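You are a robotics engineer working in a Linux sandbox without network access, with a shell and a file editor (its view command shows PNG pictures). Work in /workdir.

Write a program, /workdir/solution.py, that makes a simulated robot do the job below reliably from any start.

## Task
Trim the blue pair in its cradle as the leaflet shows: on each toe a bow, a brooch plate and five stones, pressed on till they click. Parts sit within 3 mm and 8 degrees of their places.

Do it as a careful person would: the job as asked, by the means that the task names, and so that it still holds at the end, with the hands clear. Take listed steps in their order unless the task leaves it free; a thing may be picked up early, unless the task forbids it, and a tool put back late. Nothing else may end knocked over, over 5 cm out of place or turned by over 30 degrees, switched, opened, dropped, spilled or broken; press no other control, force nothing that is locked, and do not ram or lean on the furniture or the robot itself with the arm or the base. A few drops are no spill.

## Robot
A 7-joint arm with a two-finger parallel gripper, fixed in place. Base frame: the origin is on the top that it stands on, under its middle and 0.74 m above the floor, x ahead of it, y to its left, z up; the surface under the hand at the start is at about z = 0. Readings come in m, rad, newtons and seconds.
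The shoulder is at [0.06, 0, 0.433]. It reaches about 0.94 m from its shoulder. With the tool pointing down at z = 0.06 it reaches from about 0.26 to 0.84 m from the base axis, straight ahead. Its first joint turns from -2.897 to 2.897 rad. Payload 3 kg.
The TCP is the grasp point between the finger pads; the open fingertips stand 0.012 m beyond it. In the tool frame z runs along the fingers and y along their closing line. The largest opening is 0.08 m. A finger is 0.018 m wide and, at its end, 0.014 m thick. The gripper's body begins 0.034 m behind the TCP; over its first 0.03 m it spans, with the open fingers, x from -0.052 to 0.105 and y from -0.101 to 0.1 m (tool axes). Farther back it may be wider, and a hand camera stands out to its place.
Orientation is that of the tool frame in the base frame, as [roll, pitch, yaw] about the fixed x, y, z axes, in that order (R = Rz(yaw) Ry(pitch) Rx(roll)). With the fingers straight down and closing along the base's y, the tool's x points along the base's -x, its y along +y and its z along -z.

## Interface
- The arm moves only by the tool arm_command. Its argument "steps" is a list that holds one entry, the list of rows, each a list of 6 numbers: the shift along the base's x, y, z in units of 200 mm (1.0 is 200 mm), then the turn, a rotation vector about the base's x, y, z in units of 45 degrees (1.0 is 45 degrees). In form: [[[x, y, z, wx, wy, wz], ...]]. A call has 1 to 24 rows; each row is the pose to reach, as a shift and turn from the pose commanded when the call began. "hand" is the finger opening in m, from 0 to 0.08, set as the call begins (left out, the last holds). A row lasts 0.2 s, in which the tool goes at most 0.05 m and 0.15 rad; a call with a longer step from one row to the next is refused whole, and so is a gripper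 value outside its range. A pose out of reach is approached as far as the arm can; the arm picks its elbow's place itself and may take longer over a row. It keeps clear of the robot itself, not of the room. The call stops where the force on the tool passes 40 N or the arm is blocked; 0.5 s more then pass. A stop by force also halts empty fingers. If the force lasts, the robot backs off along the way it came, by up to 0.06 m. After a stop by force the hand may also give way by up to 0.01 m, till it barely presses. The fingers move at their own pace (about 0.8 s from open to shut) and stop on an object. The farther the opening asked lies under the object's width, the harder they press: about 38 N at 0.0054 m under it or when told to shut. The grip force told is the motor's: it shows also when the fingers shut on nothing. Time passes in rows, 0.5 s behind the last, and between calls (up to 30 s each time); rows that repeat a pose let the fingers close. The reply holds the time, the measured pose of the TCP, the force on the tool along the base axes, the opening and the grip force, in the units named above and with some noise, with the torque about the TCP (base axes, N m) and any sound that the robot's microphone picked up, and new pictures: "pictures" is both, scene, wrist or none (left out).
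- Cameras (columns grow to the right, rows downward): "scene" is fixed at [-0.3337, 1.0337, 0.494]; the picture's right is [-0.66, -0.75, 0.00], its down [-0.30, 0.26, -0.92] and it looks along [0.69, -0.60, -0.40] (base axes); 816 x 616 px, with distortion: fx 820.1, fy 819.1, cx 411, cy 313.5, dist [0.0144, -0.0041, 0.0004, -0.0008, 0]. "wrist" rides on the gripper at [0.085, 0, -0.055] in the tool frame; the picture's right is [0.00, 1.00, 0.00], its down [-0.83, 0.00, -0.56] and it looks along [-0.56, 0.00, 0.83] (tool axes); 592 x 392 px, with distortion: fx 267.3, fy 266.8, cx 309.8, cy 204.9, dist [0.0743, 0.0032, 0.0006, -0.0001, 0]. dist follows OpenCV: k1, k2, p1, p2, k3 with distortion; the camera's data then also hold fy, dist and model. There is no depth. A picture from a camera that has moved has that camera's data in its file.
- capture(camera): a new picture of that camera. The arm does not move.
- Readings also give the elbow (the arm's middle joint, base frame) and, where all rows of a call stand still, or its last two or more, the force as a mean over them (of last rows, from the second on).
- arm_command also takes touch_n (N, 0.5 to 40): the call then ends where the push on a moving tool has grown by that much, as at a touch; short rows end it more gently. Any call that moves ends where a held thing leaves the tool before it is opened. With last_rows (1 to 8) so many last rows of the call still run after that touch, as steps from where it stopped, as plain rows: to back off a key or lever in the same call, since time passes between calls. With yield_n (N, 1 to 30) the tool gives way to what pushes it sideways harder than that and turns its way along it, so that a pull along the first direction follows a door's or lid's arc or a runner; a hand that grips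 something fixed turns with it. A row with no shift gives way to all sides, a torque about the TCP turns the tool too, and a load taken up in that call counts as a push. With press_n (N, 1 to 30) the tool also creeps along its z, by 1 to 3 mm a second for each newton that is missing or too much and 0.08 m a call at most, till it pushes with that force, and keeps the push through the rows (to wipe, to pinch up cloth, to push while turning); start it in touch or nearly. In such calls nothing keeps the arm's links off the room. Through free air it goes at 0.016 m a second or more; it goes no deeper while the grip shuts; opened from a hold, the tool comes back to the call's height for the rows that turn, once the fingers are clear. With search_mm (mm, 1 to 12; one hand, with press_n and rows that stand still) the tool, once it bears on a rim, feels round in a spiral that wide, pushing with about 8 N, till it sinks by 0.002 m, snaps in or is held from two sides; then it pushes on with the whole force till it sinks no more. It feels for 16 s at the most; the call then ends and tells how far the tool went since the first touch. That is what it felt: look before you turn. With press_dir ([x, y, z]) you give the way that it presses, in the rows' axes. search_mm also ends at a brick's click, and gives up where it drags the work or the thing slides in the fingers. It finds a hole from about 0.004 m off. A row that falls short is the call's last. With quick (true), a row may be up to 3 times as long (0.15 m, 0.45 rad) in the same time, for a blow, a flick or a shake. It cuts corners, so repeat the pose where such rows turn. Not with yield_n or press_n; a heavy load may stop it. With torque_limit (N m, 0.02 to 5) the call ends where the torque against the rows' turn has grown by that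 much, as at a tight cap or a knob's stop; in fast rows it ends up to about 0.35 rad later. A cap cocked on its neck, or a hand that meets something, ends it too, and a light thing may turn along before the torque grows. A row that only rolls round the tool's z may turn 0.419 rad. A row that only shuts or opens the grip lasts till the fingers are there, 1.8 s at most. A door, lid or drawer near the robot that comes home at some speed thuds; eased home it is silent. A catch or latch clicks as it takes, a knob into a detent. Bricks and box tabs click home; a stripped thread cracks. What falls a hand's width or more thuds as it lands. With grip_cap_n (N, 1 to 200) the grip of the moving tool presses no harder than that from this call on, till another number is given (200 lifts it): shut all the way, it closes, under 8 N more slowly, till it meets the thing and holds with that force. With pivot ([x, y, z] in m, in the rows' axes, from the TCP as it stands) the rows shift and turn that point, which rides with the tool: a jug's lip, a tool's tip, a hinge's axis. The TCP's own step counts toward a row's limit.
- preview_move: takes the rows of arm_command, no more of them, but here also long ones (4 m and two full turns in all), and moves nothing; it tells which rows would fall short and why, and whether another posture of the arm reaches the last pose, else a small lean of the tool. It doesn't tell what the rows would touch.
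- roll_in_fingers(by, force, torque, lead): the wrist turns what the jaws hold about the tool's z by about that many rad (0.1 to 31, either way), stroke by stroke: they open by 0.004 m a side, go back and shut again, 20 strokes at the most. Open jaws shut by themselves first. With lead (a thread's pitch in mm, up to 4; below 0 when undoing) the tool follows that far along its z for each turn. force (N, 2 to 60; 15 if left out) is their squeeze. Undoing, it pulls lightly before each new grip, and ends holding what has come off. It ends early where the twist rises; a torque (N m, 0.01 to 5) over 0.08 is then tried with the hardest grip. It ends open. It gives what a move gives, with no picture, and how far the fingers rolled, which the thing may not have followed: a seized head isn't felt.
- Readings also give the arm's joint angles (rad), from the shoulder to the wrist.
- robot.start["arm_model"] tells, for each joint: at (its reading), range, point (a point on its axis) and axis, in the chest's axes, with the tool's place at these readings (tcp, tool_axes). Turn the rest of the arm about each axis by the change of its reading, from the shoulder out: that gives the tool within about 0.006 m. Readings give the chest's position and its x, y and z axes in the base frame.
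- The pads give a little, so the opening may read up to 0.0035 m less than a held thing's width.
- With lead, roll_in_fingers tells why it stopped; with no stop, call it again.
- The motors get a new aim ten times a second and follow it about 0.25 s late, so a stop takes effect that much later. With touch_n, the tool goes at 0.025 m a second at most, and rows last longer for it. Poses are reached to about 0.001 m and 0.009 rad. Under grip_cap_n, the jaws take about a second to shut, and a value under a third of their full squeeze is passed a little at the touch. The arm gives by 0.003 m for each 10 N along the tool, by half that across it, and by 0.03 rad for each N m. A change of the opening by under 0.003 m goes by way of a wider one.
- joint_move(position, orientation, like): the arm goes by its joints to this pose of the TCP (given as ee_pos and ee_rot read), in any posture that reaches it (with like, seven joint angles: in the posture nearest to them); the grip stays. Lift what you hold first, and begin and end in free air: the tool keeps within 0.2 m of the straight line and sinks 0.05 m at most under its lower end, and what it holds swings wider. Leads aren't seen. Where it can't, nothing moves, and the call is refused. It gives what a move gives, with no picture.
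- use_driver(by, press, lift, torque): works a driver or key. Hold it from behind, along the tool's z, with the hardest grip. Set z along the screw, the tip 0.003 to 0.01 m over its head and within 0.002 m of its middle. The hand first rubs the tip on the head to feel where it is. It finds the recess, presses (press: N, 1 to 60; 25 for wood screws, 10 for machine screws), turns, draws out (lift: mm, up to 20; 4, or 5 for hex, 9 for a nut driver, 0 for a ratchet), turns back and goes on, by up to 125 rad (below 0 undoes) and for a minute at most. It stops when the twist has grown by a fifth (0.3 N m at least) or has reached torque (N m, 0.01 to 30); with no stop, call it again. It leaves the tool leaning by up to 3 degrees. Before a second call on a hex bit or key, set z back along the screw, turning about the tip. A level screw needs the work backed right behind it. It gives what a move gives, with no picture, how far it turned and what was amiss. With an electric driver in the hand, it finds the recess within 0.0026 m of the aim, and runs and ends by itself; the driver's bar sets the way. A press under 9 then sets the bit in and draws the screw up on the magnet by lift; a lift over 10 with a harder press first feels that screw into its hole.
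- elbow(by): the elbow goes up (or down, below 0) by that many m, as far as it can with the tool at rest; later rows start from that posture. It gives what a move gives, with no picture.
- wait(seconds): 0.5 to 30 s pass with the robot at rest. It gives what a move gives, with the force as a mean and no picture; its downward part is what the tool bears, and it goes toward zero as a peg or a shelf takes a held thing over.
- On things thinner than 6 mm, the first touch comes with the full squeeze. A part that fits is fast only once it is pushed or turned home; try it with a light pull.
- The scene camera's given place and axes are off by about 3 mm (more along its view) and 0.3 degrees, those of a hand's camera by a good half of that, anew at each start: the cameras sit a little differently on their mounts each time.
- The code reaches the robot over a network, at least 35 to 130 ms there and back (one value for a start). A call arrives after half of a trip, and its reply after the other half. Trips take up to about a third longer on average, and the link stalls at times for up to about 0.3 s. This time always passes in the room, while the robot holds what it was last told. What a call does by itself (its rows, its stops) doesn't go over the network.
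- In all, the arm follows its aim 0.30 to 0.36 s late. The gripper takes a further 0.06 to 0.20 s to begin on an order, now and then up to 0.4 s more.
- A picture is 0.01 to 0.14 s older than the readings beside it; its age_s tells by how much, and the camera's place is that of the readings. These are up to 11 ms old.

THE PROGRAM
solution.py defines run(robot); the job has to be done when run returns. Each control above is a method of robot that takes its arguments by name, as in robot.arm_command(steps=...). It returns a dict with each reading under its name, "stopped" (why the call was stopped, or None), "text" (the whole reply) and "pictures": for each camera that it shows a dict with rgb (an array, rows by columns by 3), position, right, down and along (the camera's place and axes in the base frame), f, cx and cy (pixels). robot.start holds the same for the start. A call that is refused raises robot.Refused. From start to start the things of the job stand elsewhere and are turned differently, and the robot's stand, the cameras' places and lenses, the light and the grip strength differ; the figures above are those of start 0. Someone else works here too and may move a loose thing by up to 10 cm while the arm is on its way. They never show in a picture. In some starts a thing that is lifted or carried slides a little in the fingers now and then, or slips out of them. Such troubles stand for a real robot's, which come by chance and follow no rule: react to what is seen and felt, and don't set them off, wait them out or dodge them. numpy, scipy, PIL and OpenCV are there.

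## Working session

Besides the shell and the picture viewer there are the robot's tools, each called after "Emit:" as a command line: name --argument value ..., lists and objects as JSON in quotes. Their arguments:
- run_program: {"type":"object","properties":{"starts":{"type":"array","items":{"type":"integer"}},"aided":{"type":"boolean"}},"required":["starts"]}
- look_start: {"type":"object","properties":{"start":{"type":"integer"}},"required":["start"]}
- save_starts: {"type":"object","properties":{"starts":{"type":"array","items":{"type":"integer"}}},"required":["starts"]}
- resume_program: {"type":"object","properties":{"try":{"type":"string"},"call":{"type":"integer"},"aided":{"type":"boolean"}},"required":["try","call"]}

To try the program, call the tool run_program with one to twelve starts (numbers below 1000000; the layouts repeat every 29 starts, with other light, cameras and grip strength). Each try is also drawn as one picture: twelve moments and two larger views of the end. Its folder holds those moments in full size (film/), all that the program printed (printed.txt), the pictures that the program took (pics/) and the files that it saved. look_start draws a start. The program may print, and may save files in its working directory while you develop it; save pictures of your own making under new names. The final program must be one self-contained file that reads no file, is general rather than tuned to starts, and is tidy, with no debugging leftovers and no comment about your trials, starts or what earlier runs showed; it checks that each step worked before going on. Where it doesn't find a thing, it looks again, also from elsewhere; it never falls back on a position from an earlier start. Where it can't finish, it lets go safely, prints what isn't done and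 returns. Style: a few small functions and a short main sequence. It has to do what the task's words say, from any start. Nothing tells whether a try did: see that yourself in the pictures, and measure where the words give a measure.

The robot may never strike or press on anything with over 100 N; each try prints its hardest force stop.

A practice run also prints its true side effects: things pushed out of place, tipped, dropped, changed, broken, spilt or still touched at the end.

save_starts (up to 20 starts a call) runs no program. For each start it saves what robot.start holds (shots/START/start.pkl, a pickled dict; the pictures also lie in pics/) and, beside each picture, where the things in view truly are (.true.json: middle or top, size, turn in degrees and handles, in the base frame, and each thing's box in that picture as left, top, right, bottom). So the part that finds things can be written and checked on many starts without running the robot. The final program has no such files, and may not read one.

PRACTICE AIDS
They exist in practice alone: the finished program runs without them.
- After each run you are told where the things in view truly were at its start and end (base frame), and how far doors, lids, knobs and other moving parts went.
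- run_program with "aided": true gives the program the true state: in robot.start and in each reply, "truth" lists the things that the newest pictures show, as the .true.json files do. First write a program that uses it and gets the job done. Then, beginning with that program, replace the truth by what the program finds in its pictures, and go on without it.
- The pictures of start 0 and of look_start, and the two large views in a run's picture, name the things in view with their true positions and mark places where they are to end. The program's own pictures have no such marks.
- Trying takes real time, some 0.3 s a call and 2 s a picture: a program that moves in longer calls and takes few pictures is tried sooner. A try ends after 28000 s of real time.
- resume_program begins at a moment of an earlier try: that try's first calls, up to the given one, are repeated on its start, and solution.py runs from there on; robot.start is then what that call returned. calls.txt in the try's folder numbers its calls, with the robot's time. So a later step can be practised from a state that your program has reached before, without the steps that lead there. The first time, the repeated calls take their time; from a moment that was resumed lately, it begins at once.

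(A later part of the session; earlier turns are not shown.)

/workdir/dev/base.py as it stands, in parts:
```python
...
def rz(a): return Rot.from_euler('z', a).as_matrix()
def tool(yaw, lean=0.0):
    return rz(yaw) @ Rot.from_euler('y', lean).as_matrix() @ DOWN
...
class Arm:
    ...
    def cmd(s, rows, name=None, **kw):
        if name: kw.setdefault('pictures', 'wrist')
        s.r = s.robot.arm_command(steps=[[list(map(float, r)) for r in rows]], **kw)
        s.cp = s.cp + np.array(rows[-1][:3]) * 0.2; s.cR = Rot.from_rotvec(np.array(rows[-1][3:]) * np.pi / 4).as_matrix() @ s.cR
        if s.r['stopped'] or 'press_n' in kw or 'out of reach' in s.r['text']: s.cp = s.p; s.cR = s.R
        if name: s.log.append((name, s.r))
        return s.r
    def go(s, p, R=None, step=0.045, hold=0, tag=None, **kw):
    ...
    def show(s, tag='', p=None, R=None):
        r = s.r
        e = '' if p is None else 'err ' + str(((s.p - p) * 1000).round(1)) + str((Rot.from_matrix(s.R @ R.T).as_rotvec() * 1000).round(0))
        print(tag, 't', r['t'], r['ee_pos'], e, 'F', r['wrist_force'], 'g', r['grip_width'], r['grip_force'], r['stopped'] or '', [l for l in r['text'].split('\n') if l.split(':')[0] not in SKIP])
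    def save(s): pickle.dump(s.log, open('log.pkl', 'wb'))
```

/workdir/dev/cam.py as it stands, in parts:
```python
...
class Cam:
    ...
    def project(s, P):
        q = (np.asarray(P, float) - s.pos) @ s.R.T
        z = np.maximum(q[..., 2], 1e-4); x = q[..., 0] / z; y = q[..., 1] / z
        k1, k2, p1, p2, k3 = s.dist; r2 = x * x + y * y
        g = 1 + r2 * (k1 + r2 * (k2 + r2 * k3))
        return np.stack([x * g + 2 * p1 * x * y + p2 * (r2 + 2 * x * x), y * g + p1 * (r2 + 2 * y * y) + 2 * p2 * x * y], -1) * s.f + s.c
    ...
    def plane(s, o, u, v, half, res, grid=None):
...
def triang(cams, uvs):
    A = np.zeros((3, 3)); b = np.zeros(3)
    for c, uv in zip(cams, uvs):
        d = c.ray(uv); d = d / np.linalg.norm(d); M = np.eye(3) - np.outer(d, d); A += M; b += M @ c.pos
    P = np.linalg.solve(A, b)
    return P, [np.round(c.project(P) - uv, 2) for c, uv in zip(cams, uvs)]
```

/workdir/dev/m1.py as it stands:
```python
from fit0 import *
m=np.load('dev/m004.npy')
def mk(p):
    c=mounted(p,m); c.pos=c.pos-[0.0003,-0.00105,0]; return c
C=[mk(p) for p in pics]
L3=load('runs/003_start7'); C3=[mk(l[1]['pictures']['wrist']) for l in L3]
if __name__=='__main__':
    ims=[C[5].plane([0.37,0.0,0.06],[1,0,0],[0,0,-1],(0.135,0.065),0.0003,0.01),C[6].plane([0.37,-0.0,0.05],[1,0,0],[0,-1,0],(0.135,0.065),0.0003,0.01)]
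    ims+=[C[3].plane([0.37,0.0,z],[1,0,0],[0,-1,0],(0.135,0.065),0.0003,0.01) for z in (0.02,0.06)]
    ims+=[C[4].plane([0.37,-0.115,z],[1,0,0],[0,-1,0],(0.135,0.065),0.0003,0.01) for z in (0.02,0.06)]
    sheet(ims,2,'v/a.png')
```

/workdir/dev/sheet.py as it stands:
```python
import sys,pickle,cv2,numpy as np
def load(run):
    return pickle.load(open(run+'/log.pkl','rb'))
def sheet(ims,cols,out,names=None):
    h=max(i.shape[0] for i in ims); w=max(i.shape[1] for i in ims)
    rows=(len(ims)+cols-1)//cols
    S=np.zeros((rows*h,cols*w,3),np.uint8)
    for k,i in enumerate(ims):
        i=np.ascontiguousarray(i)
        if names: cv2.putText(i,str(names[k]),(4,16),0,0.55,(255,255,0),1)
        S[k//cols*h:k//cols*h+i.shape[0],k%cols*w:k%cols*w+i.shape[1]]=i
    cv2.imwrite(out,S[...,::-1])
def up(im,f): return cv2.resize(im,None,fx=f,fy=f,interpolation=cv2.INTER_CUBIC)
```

View /workdir/v/a.png

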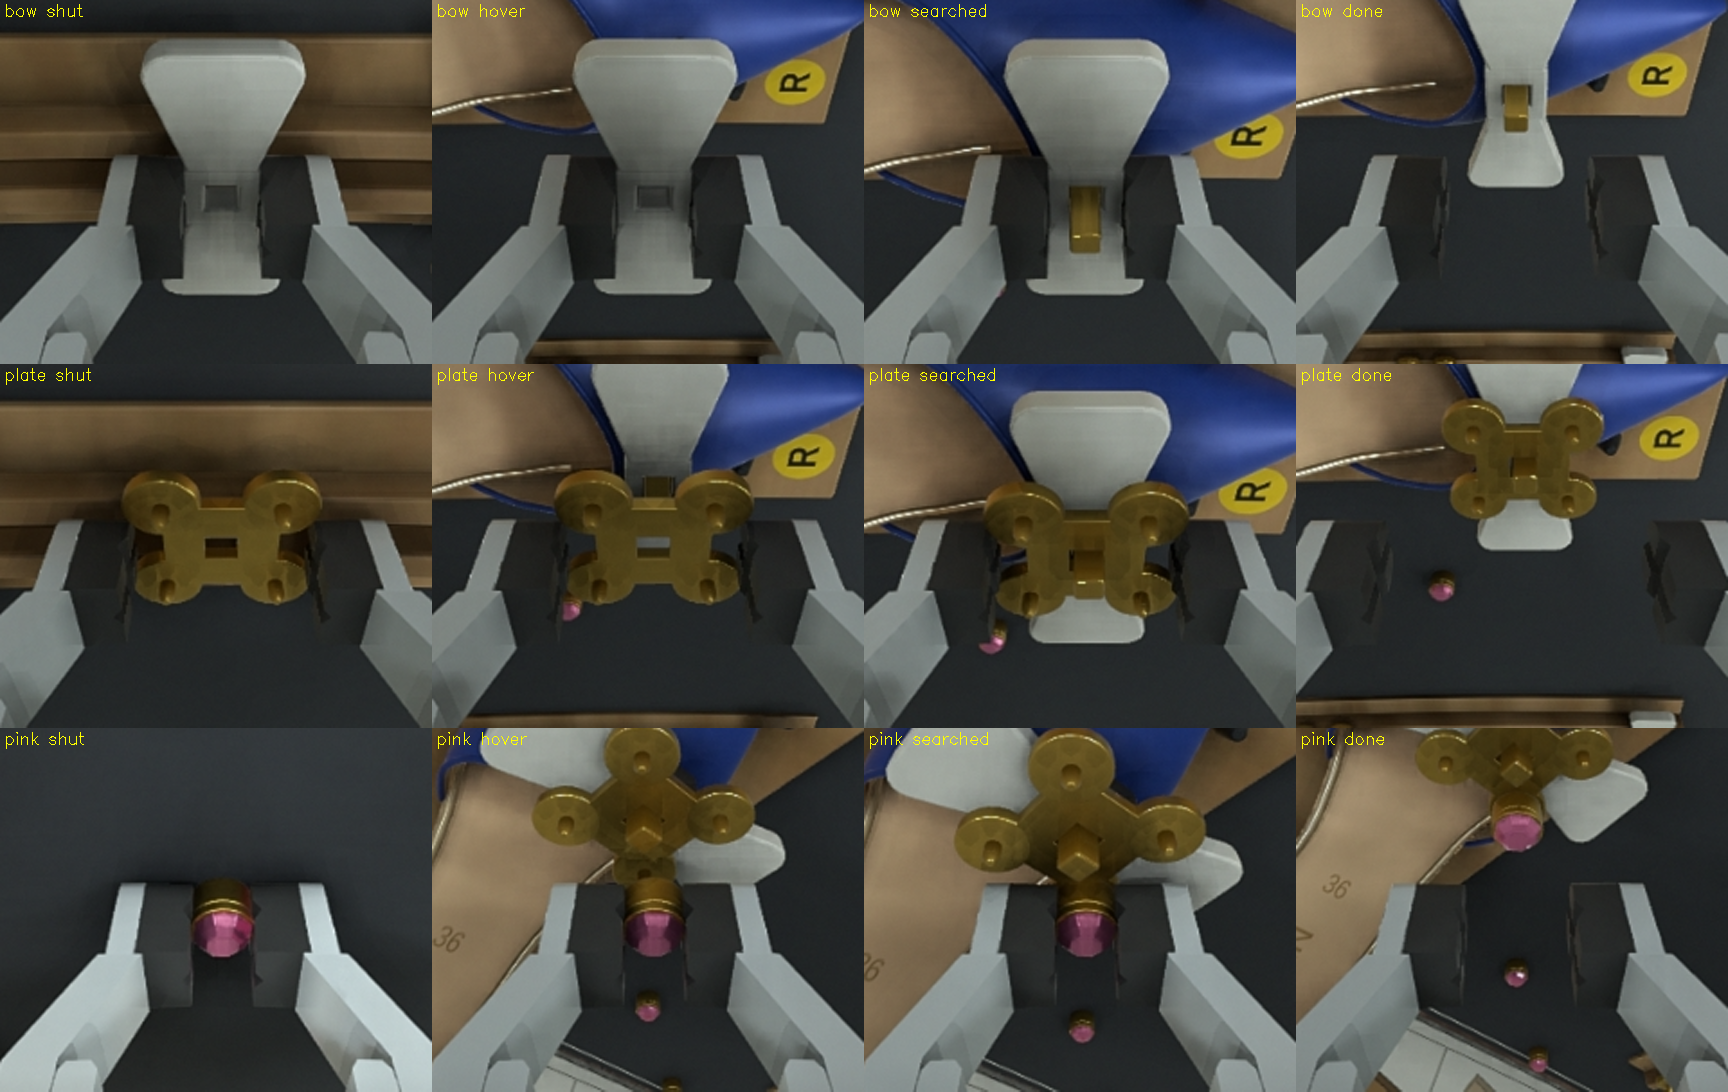

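```bash
cd /workdir; cat runs/006_start22/calls.txt | sed -n '19,58p' | tr '\n' ';'; sed -i "s/if l.split(':')\[0\] not in SKIP\]/if l.split(':')[0] not in SKIP and not l.startswith('stopped')]/; s/r\['stopped'\] or '', /(r['stopped'] or '')[:60], /" dev/base.py
cat > dev/e5.py <<'EOF'
import sys
def run(robot):
    a = Arm(robot); sys.stdout = open('out.txt', 'w')
    def truth():
        print('   ', [(t['name'], t['centre'], t['yaw'], t['tilt']) for t in a.r.get('truth', []) if np.hypot(t['centre'][0] - 0.33, t['centre'][1] - 0.276) < 0.05 and 'cradle' not in t['name']])
    a.show('begin')
    for f in (15, 28):
        a.cmd([[0] * 6] * 8, press_n=f, name='p'); a.show('press'); truth()
    a.go(a.cp + [0, 0, 0.006], step=0.002, hold=2, tag='pull', name='pull'); truth()
    a.go(a.cp + [0, 0, -0.006], step=0.002, tag='back', touch_n=3)
    a.go(a.cp, hand=0.03, hold=1)
    a.go(a.cp + [0, 0, 0.04], hold=2)
    p = a.cp.copy(); R = a.cR
    for d in [[0.0003, 0, 0]] * 10 + [[-0.0003, 0, 0]] * 10 + [[0, 0.0003, 0]] * 8 + [[0, -0.0003, 0]] * 8:
        p = p + d; a.go(p, R)
        print((p * 1000).round(1), (a.p * 1000).round(1), ((a.p - p) * 1000).round(1), a.r['joint angles'])
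    a.save(); sys.stdout.flush()
EOF
cat dev/base.py dev/e5.py > solution.py
```

```text
19 25.0 s arm_command;20 26.1 s arm_command;21 27.3 s arm_command;22 30.4 s arm_command;23 31.7 s arm_command;24 33.4 s arm_command;25 34.9 s arm_command;26 36.2 s arm_command;27 38.4 s arm_command;28 39.5 s arm_command;29 41.2 s arm_command;30 45.5 s arm_command;31 46.8 s arm_command;32 47.6 s arm_command;33 48.8 s arm_command;34 50.9 s arm_command;35 52.1 s arm_command;36 53.9 s arm_command;37 55.4 s arm_command;38 56.9 s arm_command;39 59.0 s arm_command;40 60.1 s arm_command;41 61.7 s arm_command;42 80.0 s arm_command;43 81.7 s arm_command;44 82.6 s arm_command;45 83.5 s arm_command;46 85.4 s arm_command;47 86.7 s arm_command;48 88.5 s arm_command;49 90.0 s arm_command;50 91.5 s arm_command;51 93.0 s arm_command;52 94.1 s arm_command;53 95.6 s arm_command;54 102.7 s arm_command;55 104.0 s arm_command;56 104.9 s arm_command;
```

Emit:
resume_program --try "runs/006_start22" --call 30 --aided true

```text
start 22: the program ran to its end; ended at 89 s after 42 calls; force stops 0; side effects: none; picture: runs/007_start22/film.png
truly, at the start (base frame, m): shoe cradle middle [0.375, 0.22, 0.027], turned -90.0 degrees; blue left shoe middle [0.369, -0.115, 0.063], turned 90.0 degrees; blue right shoe middle [0.368, 0.0, 0.063], turned 90.0 degrees; white bow middle [0.23, 0.58, 0.024], turned -90.0 degrees; gold brooch plate middle [0.373, 0.58, 0.025], turned -90.0 degrees; white bow middle [0.298, 0.58, 0.024], turned -90.0 degrees; gold brooch plate middle [0.447, 0.58, 0.025], turned -90.0 degrees; pink stone middle [0.157, 0.514, 0.015], turned 128.0 degrees; pink stone middle [0.456, 0.418, 0.015], turned 130.0 degrees; pink stone middle [0.428, 0.64, 0.015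], turned 129.0 degrees; pink stone middle [0.516, 0.5, 0.015], turned -1.0 degrees; green centre stone middle [0.283, 0.067, 0.018], turned -15.0 degrees; pink stone middle [0.519, 0.369, 0.015], turned -27.0 degrees; pink stone middle [0.16, 0.415, 0.015], turned -179.0 degrees; pink stone middle [0.241, 0.657, 0.015], turned -131.0 degrees; pink stone middle [0.359, 0.426, 0.015], turned 64.0 degrees
truly, at the end (base frame, m): shoe cradle middle [0.375, 0.22, 0.027], turned -90.0 degrees; blue left shoe middle [0.369, -0.115, 0.063], turned 90.0 degrees; blue right shoe middle [0.371, 0.277, 0.081], turned 90.0 degrees; white bow middle [0.231, 0.58, 0.024], turned -90.0 degrees; gold brooch plate middle [0.374, 0.58, 0.025], turned -90.0 degrees; white bow middle [0.314, 0.277, 0.075], turned -90.0 degrees; gold brooch plate middle [0.448, 0.58, 0.025], turned -90.0 degrees; pink stone middle [0.157, 0.514, 0.015], turned 128.0 degrees; pink stone middle [0.456, 0.418, 0.015], turned 130.0 degrees; pink stone middle [0.428, 0.64, 0.015], turned 129.0 degrees; pink stone middle [0.516, 0.5, 0.015], turned -1.0 degrees; green centre stone middle [0.283, 0.067, 0.018], turned -15.0 degrees; pink stone middle [0.519, 0.369, 0.015], turned -27.0 degrees; pink stone middle [0.16, 0.415, 0.015], turned -179.0 degrees; pink stone middle [0.241, 0.657, 0.015], turned -131.0 degrees; pink stone middle [0.359, 0.426, 0.015], turned 64.0 degrees
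```

```bash
cd /workdir; cat runs/007*/out.txt
```

```text
begin t 45.9 [0.3144, 0.2757, 0.084]  F [0.4, -0.7, 0.9] g 0.0149 20.7 stopped in row 3: it sank and bears again, or is held from t ['mean force: [-0.35, -0.39, 7.33]', 'the tool went since the first touch: [-0.0011, -0.0018, -0.016]']
press t 48.2 [0.3145, 0.2759, 0.0839]  F [-2.3, -3.1, 15.5] g 0.015 21.4  ['mean force: [-2.19, -2.78, 13.97]']
    [('blue right shoe', [0.371, 0.277, 0.081], 90.0, 0), ('white bow', [0.314, 0.277, 0.075], -90.0, 0)]
press t 50.5 [0.3148, 0.2761, 0.0839]  F [-4.1, -6.0, 30.3] g 0.015 21.2  ['mean force: [-4.72, -5.52, 27.28]']
    [('blue right shoe', [0.371, 0.277, 0.081], 90.0, 0), ('white bow', [0.315, 0.277, 0.075], -90.0, 0)]
pull t 52.5 [0.3149, 0.2761, 0.0839] err [ 0.1  0.  -6. ][ 2.  0. -0.] F [-2.0, 1.4, 11.2] g 0.015 20.8  ['mean force: [-1.9, 0.7, 11.3]']
    [('blue right shoe', [0.372, 0.277, 0.081], 90.0, 0), ('white bow', [0.315, 0.277, 0.075], -90.0, 0)]
back t 53.6 [0.3145, 0.2756, 0.084] err [-0.3 -0.5  0.1][ 1.  0. -2.] F [0.2, 0.3, -0.3] g 0.0149 20.5 stopped in row 3: the force on the tool changed by as much a []
[314.8 275.6 124. ] [315.5 275.  121.7] [ 0.7 -0.6 -2.3] [0.714, 0.328, 0.047, 2.744, -0.26, 0.07, -0.555]
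[315.1 275.6 124. ] [315.4 275.1 122.6] [ 0.3 -0.5 -1.4] [0.712, 0.325, 0.051, 2.745, -0.258, 0.073, -0.555]
[315.4 275.6 124. ] [315.5 275.1 122.6] [ 0.1 -0.5 -1.4] [0.712, 0.325, 0.051, 2.745, -0.258, 0.073, -0.555]
[315.7 275.6 124. ] [316.1 275.7 123.6] [ 0.4  0.1 -0.4] [0.709, 0.321, 0.054, 2.744, -0.257, 0.077, -0.557]
[316.  275.6 124. ] [316.1 275.7 123.6] [ 0.1  0.1 -0.4] [0.709, 0.321, 0.054, 2.744, -0.257, 0.077, -0.557]
[316.3 275.6 124. ] [316.1 275.7 123.6] [-0.2  0.1 -0.4] [0.709, 0.321, 0.054, 2.744, -0.257, 0.077, -0.557]
[316.6 275.6 124. ] [316.1 275.7 123.6] [-0.5  0.1 -0.4] [0.709, 0.321, 0.054, 2.744, -0.257, 0.077, -0.557]
[316.9 275.6 124. ] [317.  276.5 123.8] [ 0.1  0.9 -0.2] [0.707, 0.323, 0.056, 2.74, -0.257, 0.079, -0.559]
[317.2 275.6 124. ] [316.8 276.2 124.4] [-0.4  0.6  0.4] [0.705, 0.319, 0.058, 2.742, -0.257, 0.082, -0.559]
[317.5 275.6 124. ] [316.9 276.3 124.4] [-0.6  0.7  0.4] [0.705, 0.319, 0.058, 2.742, -0.257, 0.082, -0.559]
[317.2 275.6 124. ] [316.2 275.6 124.6] [-1.   0.   0.6] [0.705, 0.318, 0.056, 2.744, -0.257, 0.08, -0.559]
[316.9 275.6 124. ] [316.9 275.1 124.3] [-0.  -0.5  0.3] [0.703, 0.318, 0.056, 2.744, -0.257, 0.08, -0.56]
[316.6 275.6 124. ] [316.1 275.8 124.5] [-0.5  0.2  0.5] [0.707, 0.318, 0.056, 2.744, -0.257, 0.08, -0.559]
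[316.3 275.6 124. ] [316.1 275.8 124.5] [-0.2  0.2  0.5] [0.705, 0.318, 0.056, 2.744, -0.257, 0.08, -0.559]
[316.  275.6 124. ] [316.1 275.8 124.5] [0.1 0.2 0.5] [0.705, 0.318, 0.056, 2.744, -0.257, 0.08, -0.559]
[315.7 275.6 124. ] [315.5 275.  124.3] [-0.2 -0.6  0.3] [0.707, 0.318, 0.054, 2.747, -0.258, 0.077, -0.557]
[315.4 275.6 124. ] [314.9 275.7 124.3] [-0.5  0.1  0.3] [0.71, 0.318, 0.054, 2.747, -0.257, 0.077, -0.555]
[315.1 275.6 124. ] [314.8 275.7 124.2] [-0.3  0.1  0.2] [0.71, 0.318, 0.056, 2.747, -0.257, 0.077, -0.555]
[314.8 275.6 124. ] [314.9 275.7 124.3] [0.1 0.1 0.3] [0.71, 0.318, 0.056, 2.747, -0.257, 0.077, -0.555]
[314.5 275.6 124. ] [314.9 275.7 124.3] [0.4 0.1 0.3] [0.71, 0.318, 0.056, 2.747, -0.257, 0.077, -0.555]
[314.5 275.9 124. ] [314.8 275.7 124.2] [ 0.3 -0.2  0.2] [0.71, 0.318, 0.056, 2.747, -0.257, 0.077, -0.555]
[314.5 276.2 124. ] [314.9 275.7 124.2] [ 0.4 -0.5  0.2] [0.71, 0.318, 0.056, 2.747, -0.257, 0.077, -0.555]
[314.5 276.5 124. ] [314.  276.7 124.4] [-0.5  0.2  0.4] [0.714, 0.318, 0.054, 2.747, -0.257, 0.079, -0.552]
[314.5 276.8 124. ] [314.9 277.4 124.3] [0.4 0.6 0.3] [0.712, 0.319, 0.056, 2.744, -0.257, 0.08, -0.553]
[314.5 277.1 124. ] [314.2 278.  124.2] [-0.3  0.9  0.2] [0.716, 0.319, 0.056, 2.744, -0.257, 0.08, -0.55]
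[314.5 277.4 124. ] [314.2 278.  124.2] [-0.3  0.6  0.2] [0.714, 0.319, 0.056, 2.744, -0.257, 0.08, -0.55]
[314.5 277.7 124. ] [314.2 278.  124.2] [-0.3  0.3  0.2] [0.714, 0.319, 0.056, 2.744, -0.257, 0.08, -0.55]
[314.5 278.  124. ] [314.2 278.  124.2] [-0.3 -0.   0.2] [0.714, 0.319, 0.056, 2.744, -0.257, 0.08, -0.55]
[314.5 277.7 124. ] [314.9 277.3 124.2] [ 0.4 -0.4  0.2] [0.712, 0.319, 0.056, 2.744, -0.257, 0.079, -0.553]
[314.5 277.4 124. ] [314.9 277.3 124.2] [ 0.4 -0.1  0.2] [0.712, 0.319, 0.056, 2.744, -0.257, 0.079, -0.553]
[314.5 277.1 124. ] [314.2 276.6 124. ] [-0.3 -0.5  0. ] [0.714, 0.318, 0.054, 2.747, -0.257, 0.077, -0.552]
[314.5 276.8 124. ] [314.2 276.7 124.1] [-0.3 -0.1  0.1] [0.714, 0.318, 0.054, 2.745, -0.257, 0.077, -0.552]
[314.5 276.5 124. ] [314.1 275.3 124. ] [-0.4 -1.2  0. ] [0.712, 0.318, 0.052, 2.749, -0.258, 0.075, -0.553]
[314.5 276.2 124. ] [314.6 275.9 124. ] [ 0.1 -0.3  0. ] [0.71, 0.319, 0.054, 2.745, -0.258, 0.077, -0.553]
[314.5 275.9 124. ] [314.6 275.9 123.9] [ 0.1 -0.  -0.1] [0.71, 0.319, 0.054, 2.747, -0.258, 0.077, -0.553]
[314.5 275.6 124. ] [314.  274.9 123.8] [-0.5 -0.7 -0.2] [0.712, 0.318, 0.052, 2.749, -0.258, 0.075, -0.553]
```

```bash
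cd /workdir
cat > dev/m4.py <<'EOF'
from fit0 import *
import json
def frame(i):
    T=json.load(open(f'shots/{i}/pics/000_scene.true.json'))['things']
    b=[np.array(t['centre']) for t in T if 'bow' in t['name']]; p=[np.array(t['centre']) for t in T if 'plate' in t['name']]
    u=(p[1]-b[0]); u[2]=0; u/=np.linalg.norm(u); v=np.array([-u[1],u[0],0]); o=b[0]-0.23*u-0.58*v; o[2]=0
    return o,u,v,T
def scene(i): return Cam(pickle.load(open(f'shots/{i}/start.pkl','rb'))['pictures']['scene'])
if __name__=='__main__':
    ims=[]
    for i in (25,14,20,1):
        o,u,v,T=frame(i)
        ims.append(scene(i).plane(o+0.3*u+0.25*v+[0,0,0.009],v,u,(0.55,0.3),0.0012,0.05))
    sheet(ims,2,'v/a.png')
    P=[]
    for i in range(29):
        o,u,v,T=frame(i); print(i,'robot at',(np.array([-o@u,-o@v])).round(3),end='; ')
        P+=[[(np.array(t['centre'])-o)@u,(np.array(t['centre'])-o)@v,i] for t in T if 'stone' in t['name']]
    P=np.array(P); print(); print(P[np.argsort(-P[:,0])[:12]].round(3).tolist(), P[np.argsort(P[:,1])[:12]].round(3).tolist(), P[np.argsort(P[:,0])[:8]].round(3).tolist(), P[:,1].max())
EOF
python3 dev/m4.py
```

```text
0 robot at [ 0.  -0.1]; 1 robot at [0. 0.]; 2 robot at [-0.  -0.1]; 3 robot at [0.  0.2]; 4 robot at [0. 0.]; 5 robot at [ 0.   -0.05]; 6 robot at [-0.  0.]; 7 robot at [0. 0.]; 8 robot at [0. 0.]; 9 robot at [ 0.   -0.05]; 10 robot at [0. 0.]; 11 robot at [0. 0.]; 12 robot at [0. 0.]; 13 robot at [0. 0.]; 14 robot at [ 0.   -0.05]; 15 robot at [-0.  0.]; 16 robot at [ 0.   -0.05]; 17 robot at [ 0.  -0.1]; 18 robot at [-0.  -0.1]; 19 robot at [ 0.   -0.05]; 20 robot at [-0.  -0.1]; 21 robot at [ 0.  -0.1]; 22 robot at [0. 0.]; 23 robot at [-0.  -0.1]; 24 robot at [0. 0.]; 25 robot at [0. 0.]; 26 robot at [-0.  -0.1]; 27 robot at [ 0.   -0.05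]; 28 robot at [ 0.  -0.2]; 
[[0.52, 0.358, 28.0], [0.519, 0.642, 4.0], [0.519, 0.443, 25.0], [0.519, 0.369, 22.0], [0.518, 0.491, 3.0], [0.517, 0.415, 25.0], [0.516, 0.5, 22.0], [0.516, 0.356, 21.0], [0.514, 0.498, 18.0], [0.512, 0.428, 14.0], [0.512, 0.423, 19.0], [0.512, 0.435, 16.0]] [[0.283, 0.067, 22.0], [0.379, 0.07, 11.0], [0.201, 0.142, 17.0], [0.206, 0.165, 4.0], [0.193, 0.185, 28.0], [0.211, 0.192, 13.0], [0.216, 0.195, 16.0], [0.228, 0.207, 8.0], [0.216, 0.207, 24.0], [0.207, 0.211, 26.0], [0.178, 0.224, 25.0], [0.197, 0.232, 2.0]] [[-0.005, 0.374, 11.0], [0.025, 0.387, 12.0], [0.064, 0.48, 20.0], [0.069, 0.33, 27.0], [0.069, 0.449, 16.0], [0.095, 0.551, 10.0], [0.105, 0.448, 28.0], [0.126, 0.438, 13.0]] 0.68
```

View /workdir/v/a.png

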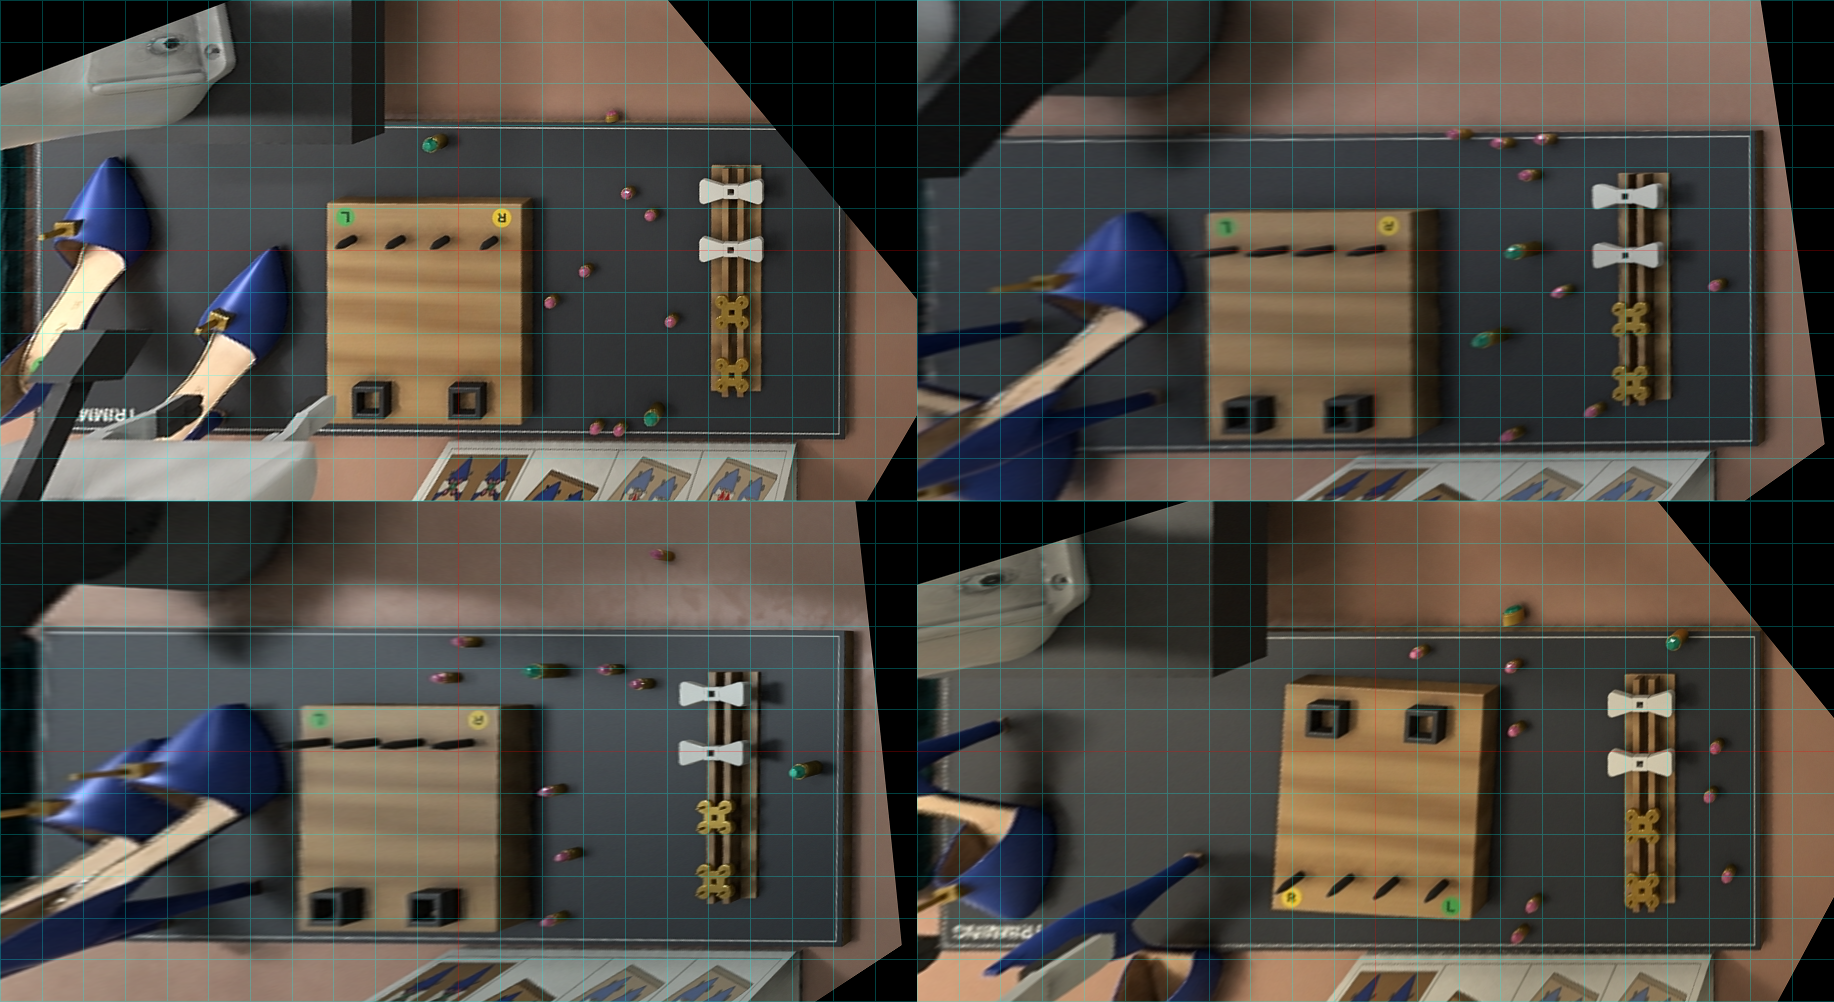

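```bash
cd /workdir; cat > dev/m5.py <<'EOF'
from m4 import *
np.set_printoptions(precision=3)
o,u,v,T=frame(0); c=scene(0)
def tf(P): return np.array([(P-o)@u,(P-o)@v,P[2]])
bl=tf(c.hit([103,403],0)); br=tf(c.hit([375,313],0)); print(bl,br, tf(c.hit([46,352],0)))
for uv,y in (([21,164],bl[1]),([312,123],br[1])):
    d=c.ray(uv); t=(y-(c.pos-o)@v)/(d@v); print(tf(c.pos+t*d))
print('stand',c.hit([660,312],0.1),c.hit([815,368],0.1))
c=scene(9); ims=[]
for i in (9,20,14):
    ims.append(scene(i).plane([0,0,0.1],[0,1,0],[1,0,0],(0.25,0.25),0.001,0.05))
c=scene(9); ims.append(c.plane([0,0.16,0.1],[-1,0,0],[0,0,-1],(0.25,0.25),0.001,0.05))
sheet(ims,4,'v/a.png')
for i in (1,13,15,25):
    print(i,[(t['name'],t['centre'],t['yaw'],t['size']) for t in frame(i)[3] if t['tilt']>45 or 'green' in t['name']])
EOF
python3 dev/m5.py
cat > dev/e6.py <<'EOF'
import sys
def run(robot):
    a = Arm(robot); sys.stdout = open('out.txt', 'w')
    def look(name, tgt, h, yaw, lean=0.0, back=0.012, up=0.17, **kw):
        R = tool(yaw, lean)
        c = np.array(tgt) + [0, 0, h] - rz(yaw) @ [back, 0, 0]
        p = c - R @ np.array([0.085, 0, -0.055])
        if up: 
            a.go([a.p[0], a.p[1], max(a.p[2], up)])
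            a.go([p[0], p[1], max(up, p[2])], R)
        a.go(p, R, hold=3, name=name, tag=name, **kw)
    T = robot.start['truth']
    ly = [t for t in T if t['tilt'] > 45][0]; print(ly)
    for y in (0.3, 1.3, 2.3, 3.3): look('lying', ly['centre'], 0.095, y, back=0.04, up=0.2 if y < 1 else 0)
    g = [t for t in T if 'green' in t['name'] and t['tilt'] < 45 and t['centre'][0] < 0.4]
    if g:
        print(g[0]); 
        for y in (1.2, 0): look('green', g[0]['centre'], 0.1, y, back=0.04, up=0.2 if y else 0)
        look('green', g[0]['centre'], 0.1, 0, back=0.09, up=0)
    a.go([0.0, 0.65, 0.15], tool(2.3), name='x', hand=0.02, hold=4, pictures='both')
    a.go([-0.12, 0.8, 0.4], tool(2.3), name='x', hand=0.02, hold=4, pictures='both')
    a.save(); sys.stdout.flush()
EOF
sed -i 's/a.go(\[-0.12, 0.8, 0.4\]/a.go([0.0, 0.74, 0.3]/' dev/e6.py
cat dev/base.py dev/e6.py > solution.py
```

```text
[0.559 0.644 0.   ] [0.556 0.228 0.   ] [ 0.746  0.647 -0.   ]
[0.703 0.644 0.265]
[0.698 0.228 0.264]
stand [0.152 0.211 0.1  ] [-0.037  0.216  0.1  ]
1 [('green centre stone', [0.135, 0.415, 0.009], -86.0, [0.018, 0.018, 0.019])]
13 [('pink stone', [0.126, 0.438, 0.007], -90.0, [0.013, 0.013, 0.011]), ('green centre stone', [0.344, 0.375, 0.018], -66.0, [0.018, 0.018, 0.019])]
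15 [('green centre stone', [0.361, 0.122, 0.018], -99.0, [0.018, 0.018, 0.019])]
25 [('pink stone', [0.148, 0.428, 0.006], -89.0, [0.013, 0.013, 0.011]), ('green centre stone', [0.178, 0.224, 0.018], 96.0, [0.018, 0.018, 0.019])]
```

View /workdir/v/a.png

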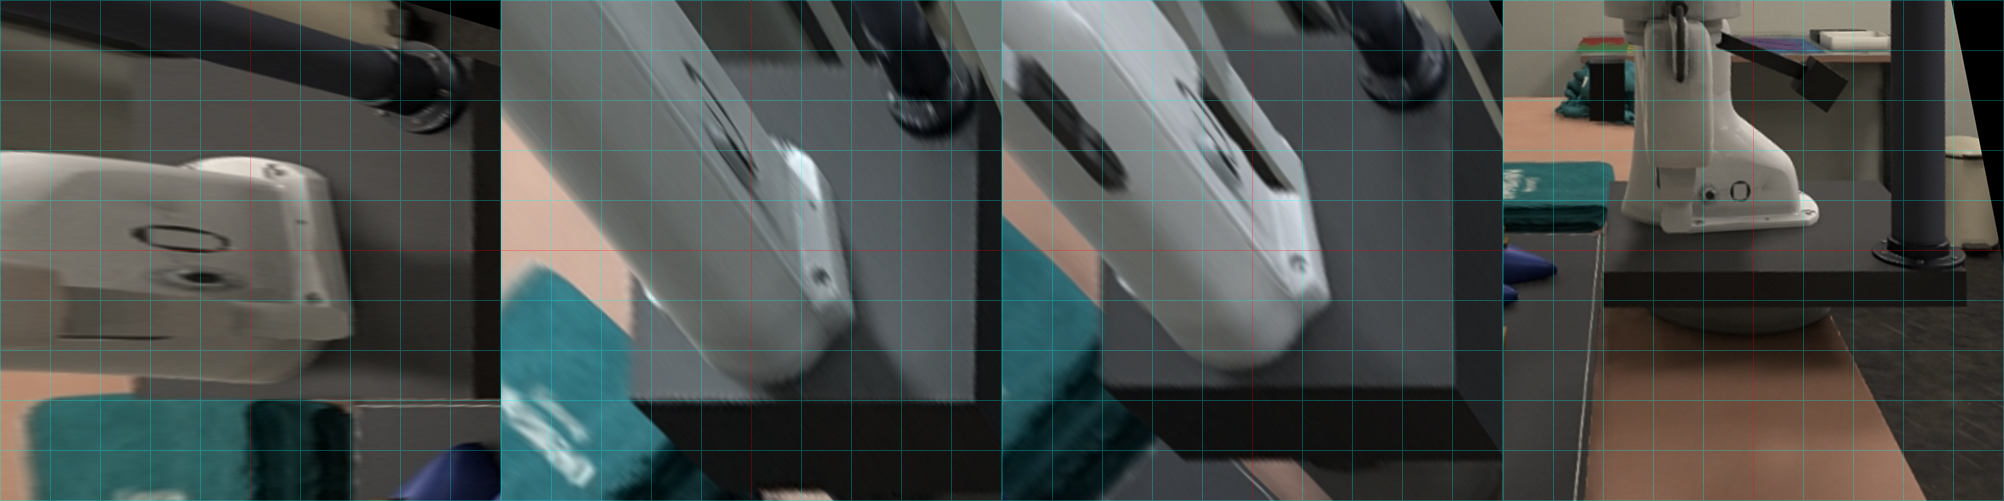

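Emit:
run_program --starts '[1,13]' --aided true

```text
start 1: the program ran to its end; ended at 19 s after 8 calls; force stops 0; side effects: none; picture: runs/008_start1/film.png
truly, at the start (base frame, m): shoe cradle middle [0.341, 0.278, 0.027], turned 87.0 degrees; blue left shoe middle [0.362, -0.172, 0.063], turned -76.0 degrees; blue right shoe middle [0.524, 0.03, 0.06], turned -97.0 degrees; white bow middle [0.23, 0.58, 0.024], turned -90.0 degrees; gold brooch plate middle [0.373, 0.58, 0.025], turned -90.0 degrees; white bow middle [0.298, 0.58, 0.024], turned -90.0 degrees; gold brooch plate middle [0.447, 0.58, 0.025], turned -90.0 degrees; pink stone middle [0.472, 0.446, 0.015], turned -56.0 degrees; pink stone middle [0.438, 0.675, 0.015], turned 102.0 degrees; pink stone middle [0.267, 0.425, 0.015], turned -57.0 degrees; pink stone middle [0.193, 0.421, 0.015], turned -161.0 degrees; green centre stone middle [0.135, 0.415, 0.009], turned -86.0 degrees; pink stone middle [0.288, 0.661, 0.015], turned 36.0 degrees; pink stone middle [0.176, 0.31, 0.015], turned -101.0 degrees; pink stone middle [0.508, 0.429, 0.015], turned -76.0 degrees; pink stone middle [0.345, 0.654, 0.015], turned 118.0 degrees
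truly, at the end (base frame, m): blue left shoe middle [0.362, -0.172, 0.063], turned -76.0 degrees; white bow middle [0.23, 0.58, 0.024], turned -90.0 degrees; gold brooch plate middle [0.373, 0.58, 0.025], turned -90.0 degrees; white bow middle [0.298, 0.58, 0.024], turned -90.0 degrees; gold brooch plate middle [0.447, 0.58, 0.025], turned -90.0 degrees; pink stone middle [0.438, 0.675, 0.015], turned 102.0 degrees; green centre stone middle [0.135, 0.415, 0.009], turned -86.0 degrees; pink stone middle [0.288, 0.661, 0.015], turned 36.0 degrees; pink stone middle [0.345, 0.654, 0.015], turned 118.0 degrees; green centre stone middle [0.161, 0.616, 0.018], turned -176.0 degrees

start 13: the program ran to its end; ended at 34 s after 13 calls; force stops 0; side effects: none; picture: runs/008_start13/film.png
truly, at the start (base frame, m): shoe cradle middle [0.375, 0.22, 0.027], turned -90.0 degrees; blue left shoe middle [0.378, -0.165, 0.063], turned 95.0 degrees; blue right shoe middle [0.368, 0.0, 0.063], turned 90.0 degrees; white bow middle [0.23, 0.58, 0.024], turned -90.0 degrees; gold brooch plate middle [0.373, 0.58, 0.025], turned -90.0 degrees; white bow middle [0.298, 0.58, 0.024], turned -90.0 degrees; gold brooch plate middle [0.447, 0.58, 0.025], turned -90.0 degrees; pink stone middle [0.339, 0.456, 0.015], turned -64.0 degrees; pink stone middle [0.126, 0.438, 0.007], turned -90.0 degrees; pink stone middle [0.437, 0.68, 0.015], turned 134.0 degrees; pink stone middle [0.225, 0.647, 0.015], turned -15.0 degrees; green centre stone middle [0.344, 0.375, 0.018], turned -66.0 degrees; pink stone middle [0.171, 0.547, 0.015], turned 9.0 degrees; pink stone middle [0.453, 0.43, 0.015], turned 74.0 degrees; pink stone middle [0.494, 0.378, 0.015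], turned -178.0 degrees; pink stone middle [0.211, 0.192, 0.015], turned 42.0 degrees
truly, at the end (base frame, m): shoe cradle middle [0.375, 0.22, 0.027], turned -90.0 degrees; blue right shoe middle [0.368, 0.0, 0.063], turned 90.0 degrees; white bow middle [0.23, 0.58, 0.024], turned -90.0 degrees; gold brooch plate middle [0.373, 0.58, 0.025], turned -90.0 degrees; white bow middle [0.298, 0.58, 0.024], turned -90.0 degrees; gold brooch plate middle [0.447, 0.58, 0.025], turned -90.0 degrees; pink stone middle [0.339, 0.456, 0.015], turned -64.0 degrees; pink stone middle [0.126, 0.438, 0.007], turned -90.0 degrees; pink stone middle [0.437, 0.68, 0.015], turned 134.0 degrees; pink stone middle [0.225, 0.647, 0.015], turned -15.0 degrees; green centre stone middle [0.344, 0.375, 0.018], turned -66.0 degrees; pink stone middle [0.171, 0.547, 0.015], turned 9.0 degrees; pink stone middle [0.453, 0.43, 0.015], turned 74.0 degrees; pink stone middle [0.494, 0.378, 0.015], turned -178.0 degrees; pink stone middle [0.211, 0.192, 0.015], turned 42.0 degrees; green centre stone middle [0.211, 0.293, 0.018], turned -16.0 degrees
```

```bash
cd /workdir; cat > dev/m6.py <<'EOF'
from m1 import *
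np.set_printoptions(precision=4)
print(triang([C[0],C[1],C[3],C3[0],C3[1],C3[2]],[[315,265],[142,155],[497,254],[317,244],[110,146],[524,228]]))
print(C[10].hit([400,361],0),C[10].hit([400,361],0.009),C[0].hit([315,265],0),C[0].hit([315,265],0.009), C[0].hit([200,260],0.009))
ims=[]
for run in ('runs/008_start1','runs/008_start13'):
    for n,r in load(run):
        if n=='x': continue
        c=Cam(r['pictures']['wrist']); 
        ly=[t for t in r['truth'] if (t['tilt']>45 if n=='lying' else 'green' in t['name'] and t['centre'][0]>0.3)][0]
        u,v=c.project(ly['centre']).astype(int)
        ims.append(up(c.rgb[v-45:v+45,u-45:u+45],3.3))
c=Cam(load('runs/008_start1')[-2][1]['pictures']['wrist'])
ims.append(up(c.rgb[262:362,250:350],2.97))
sheet(ims,6,'v/a.png')
EOF
python3 dev/m6.py
```

```text
(array([0.5443, 0.23  , 0.0047]), [array([-0.48, -1.48]), array([-1.48,  2.69]), array([0.69, 1.09]), array([-1.03, -1.19]), array([-0.74, -0.05]), array([-1.05, -0.65])])
[0.5565 0.6567 0.    ] [0.5381 0.6507 0.009 ] [0.5523 0.2308 0.    ] [0.5426 0.2306 0.009 ] [0.5311 0.0771 0.009 ]
```

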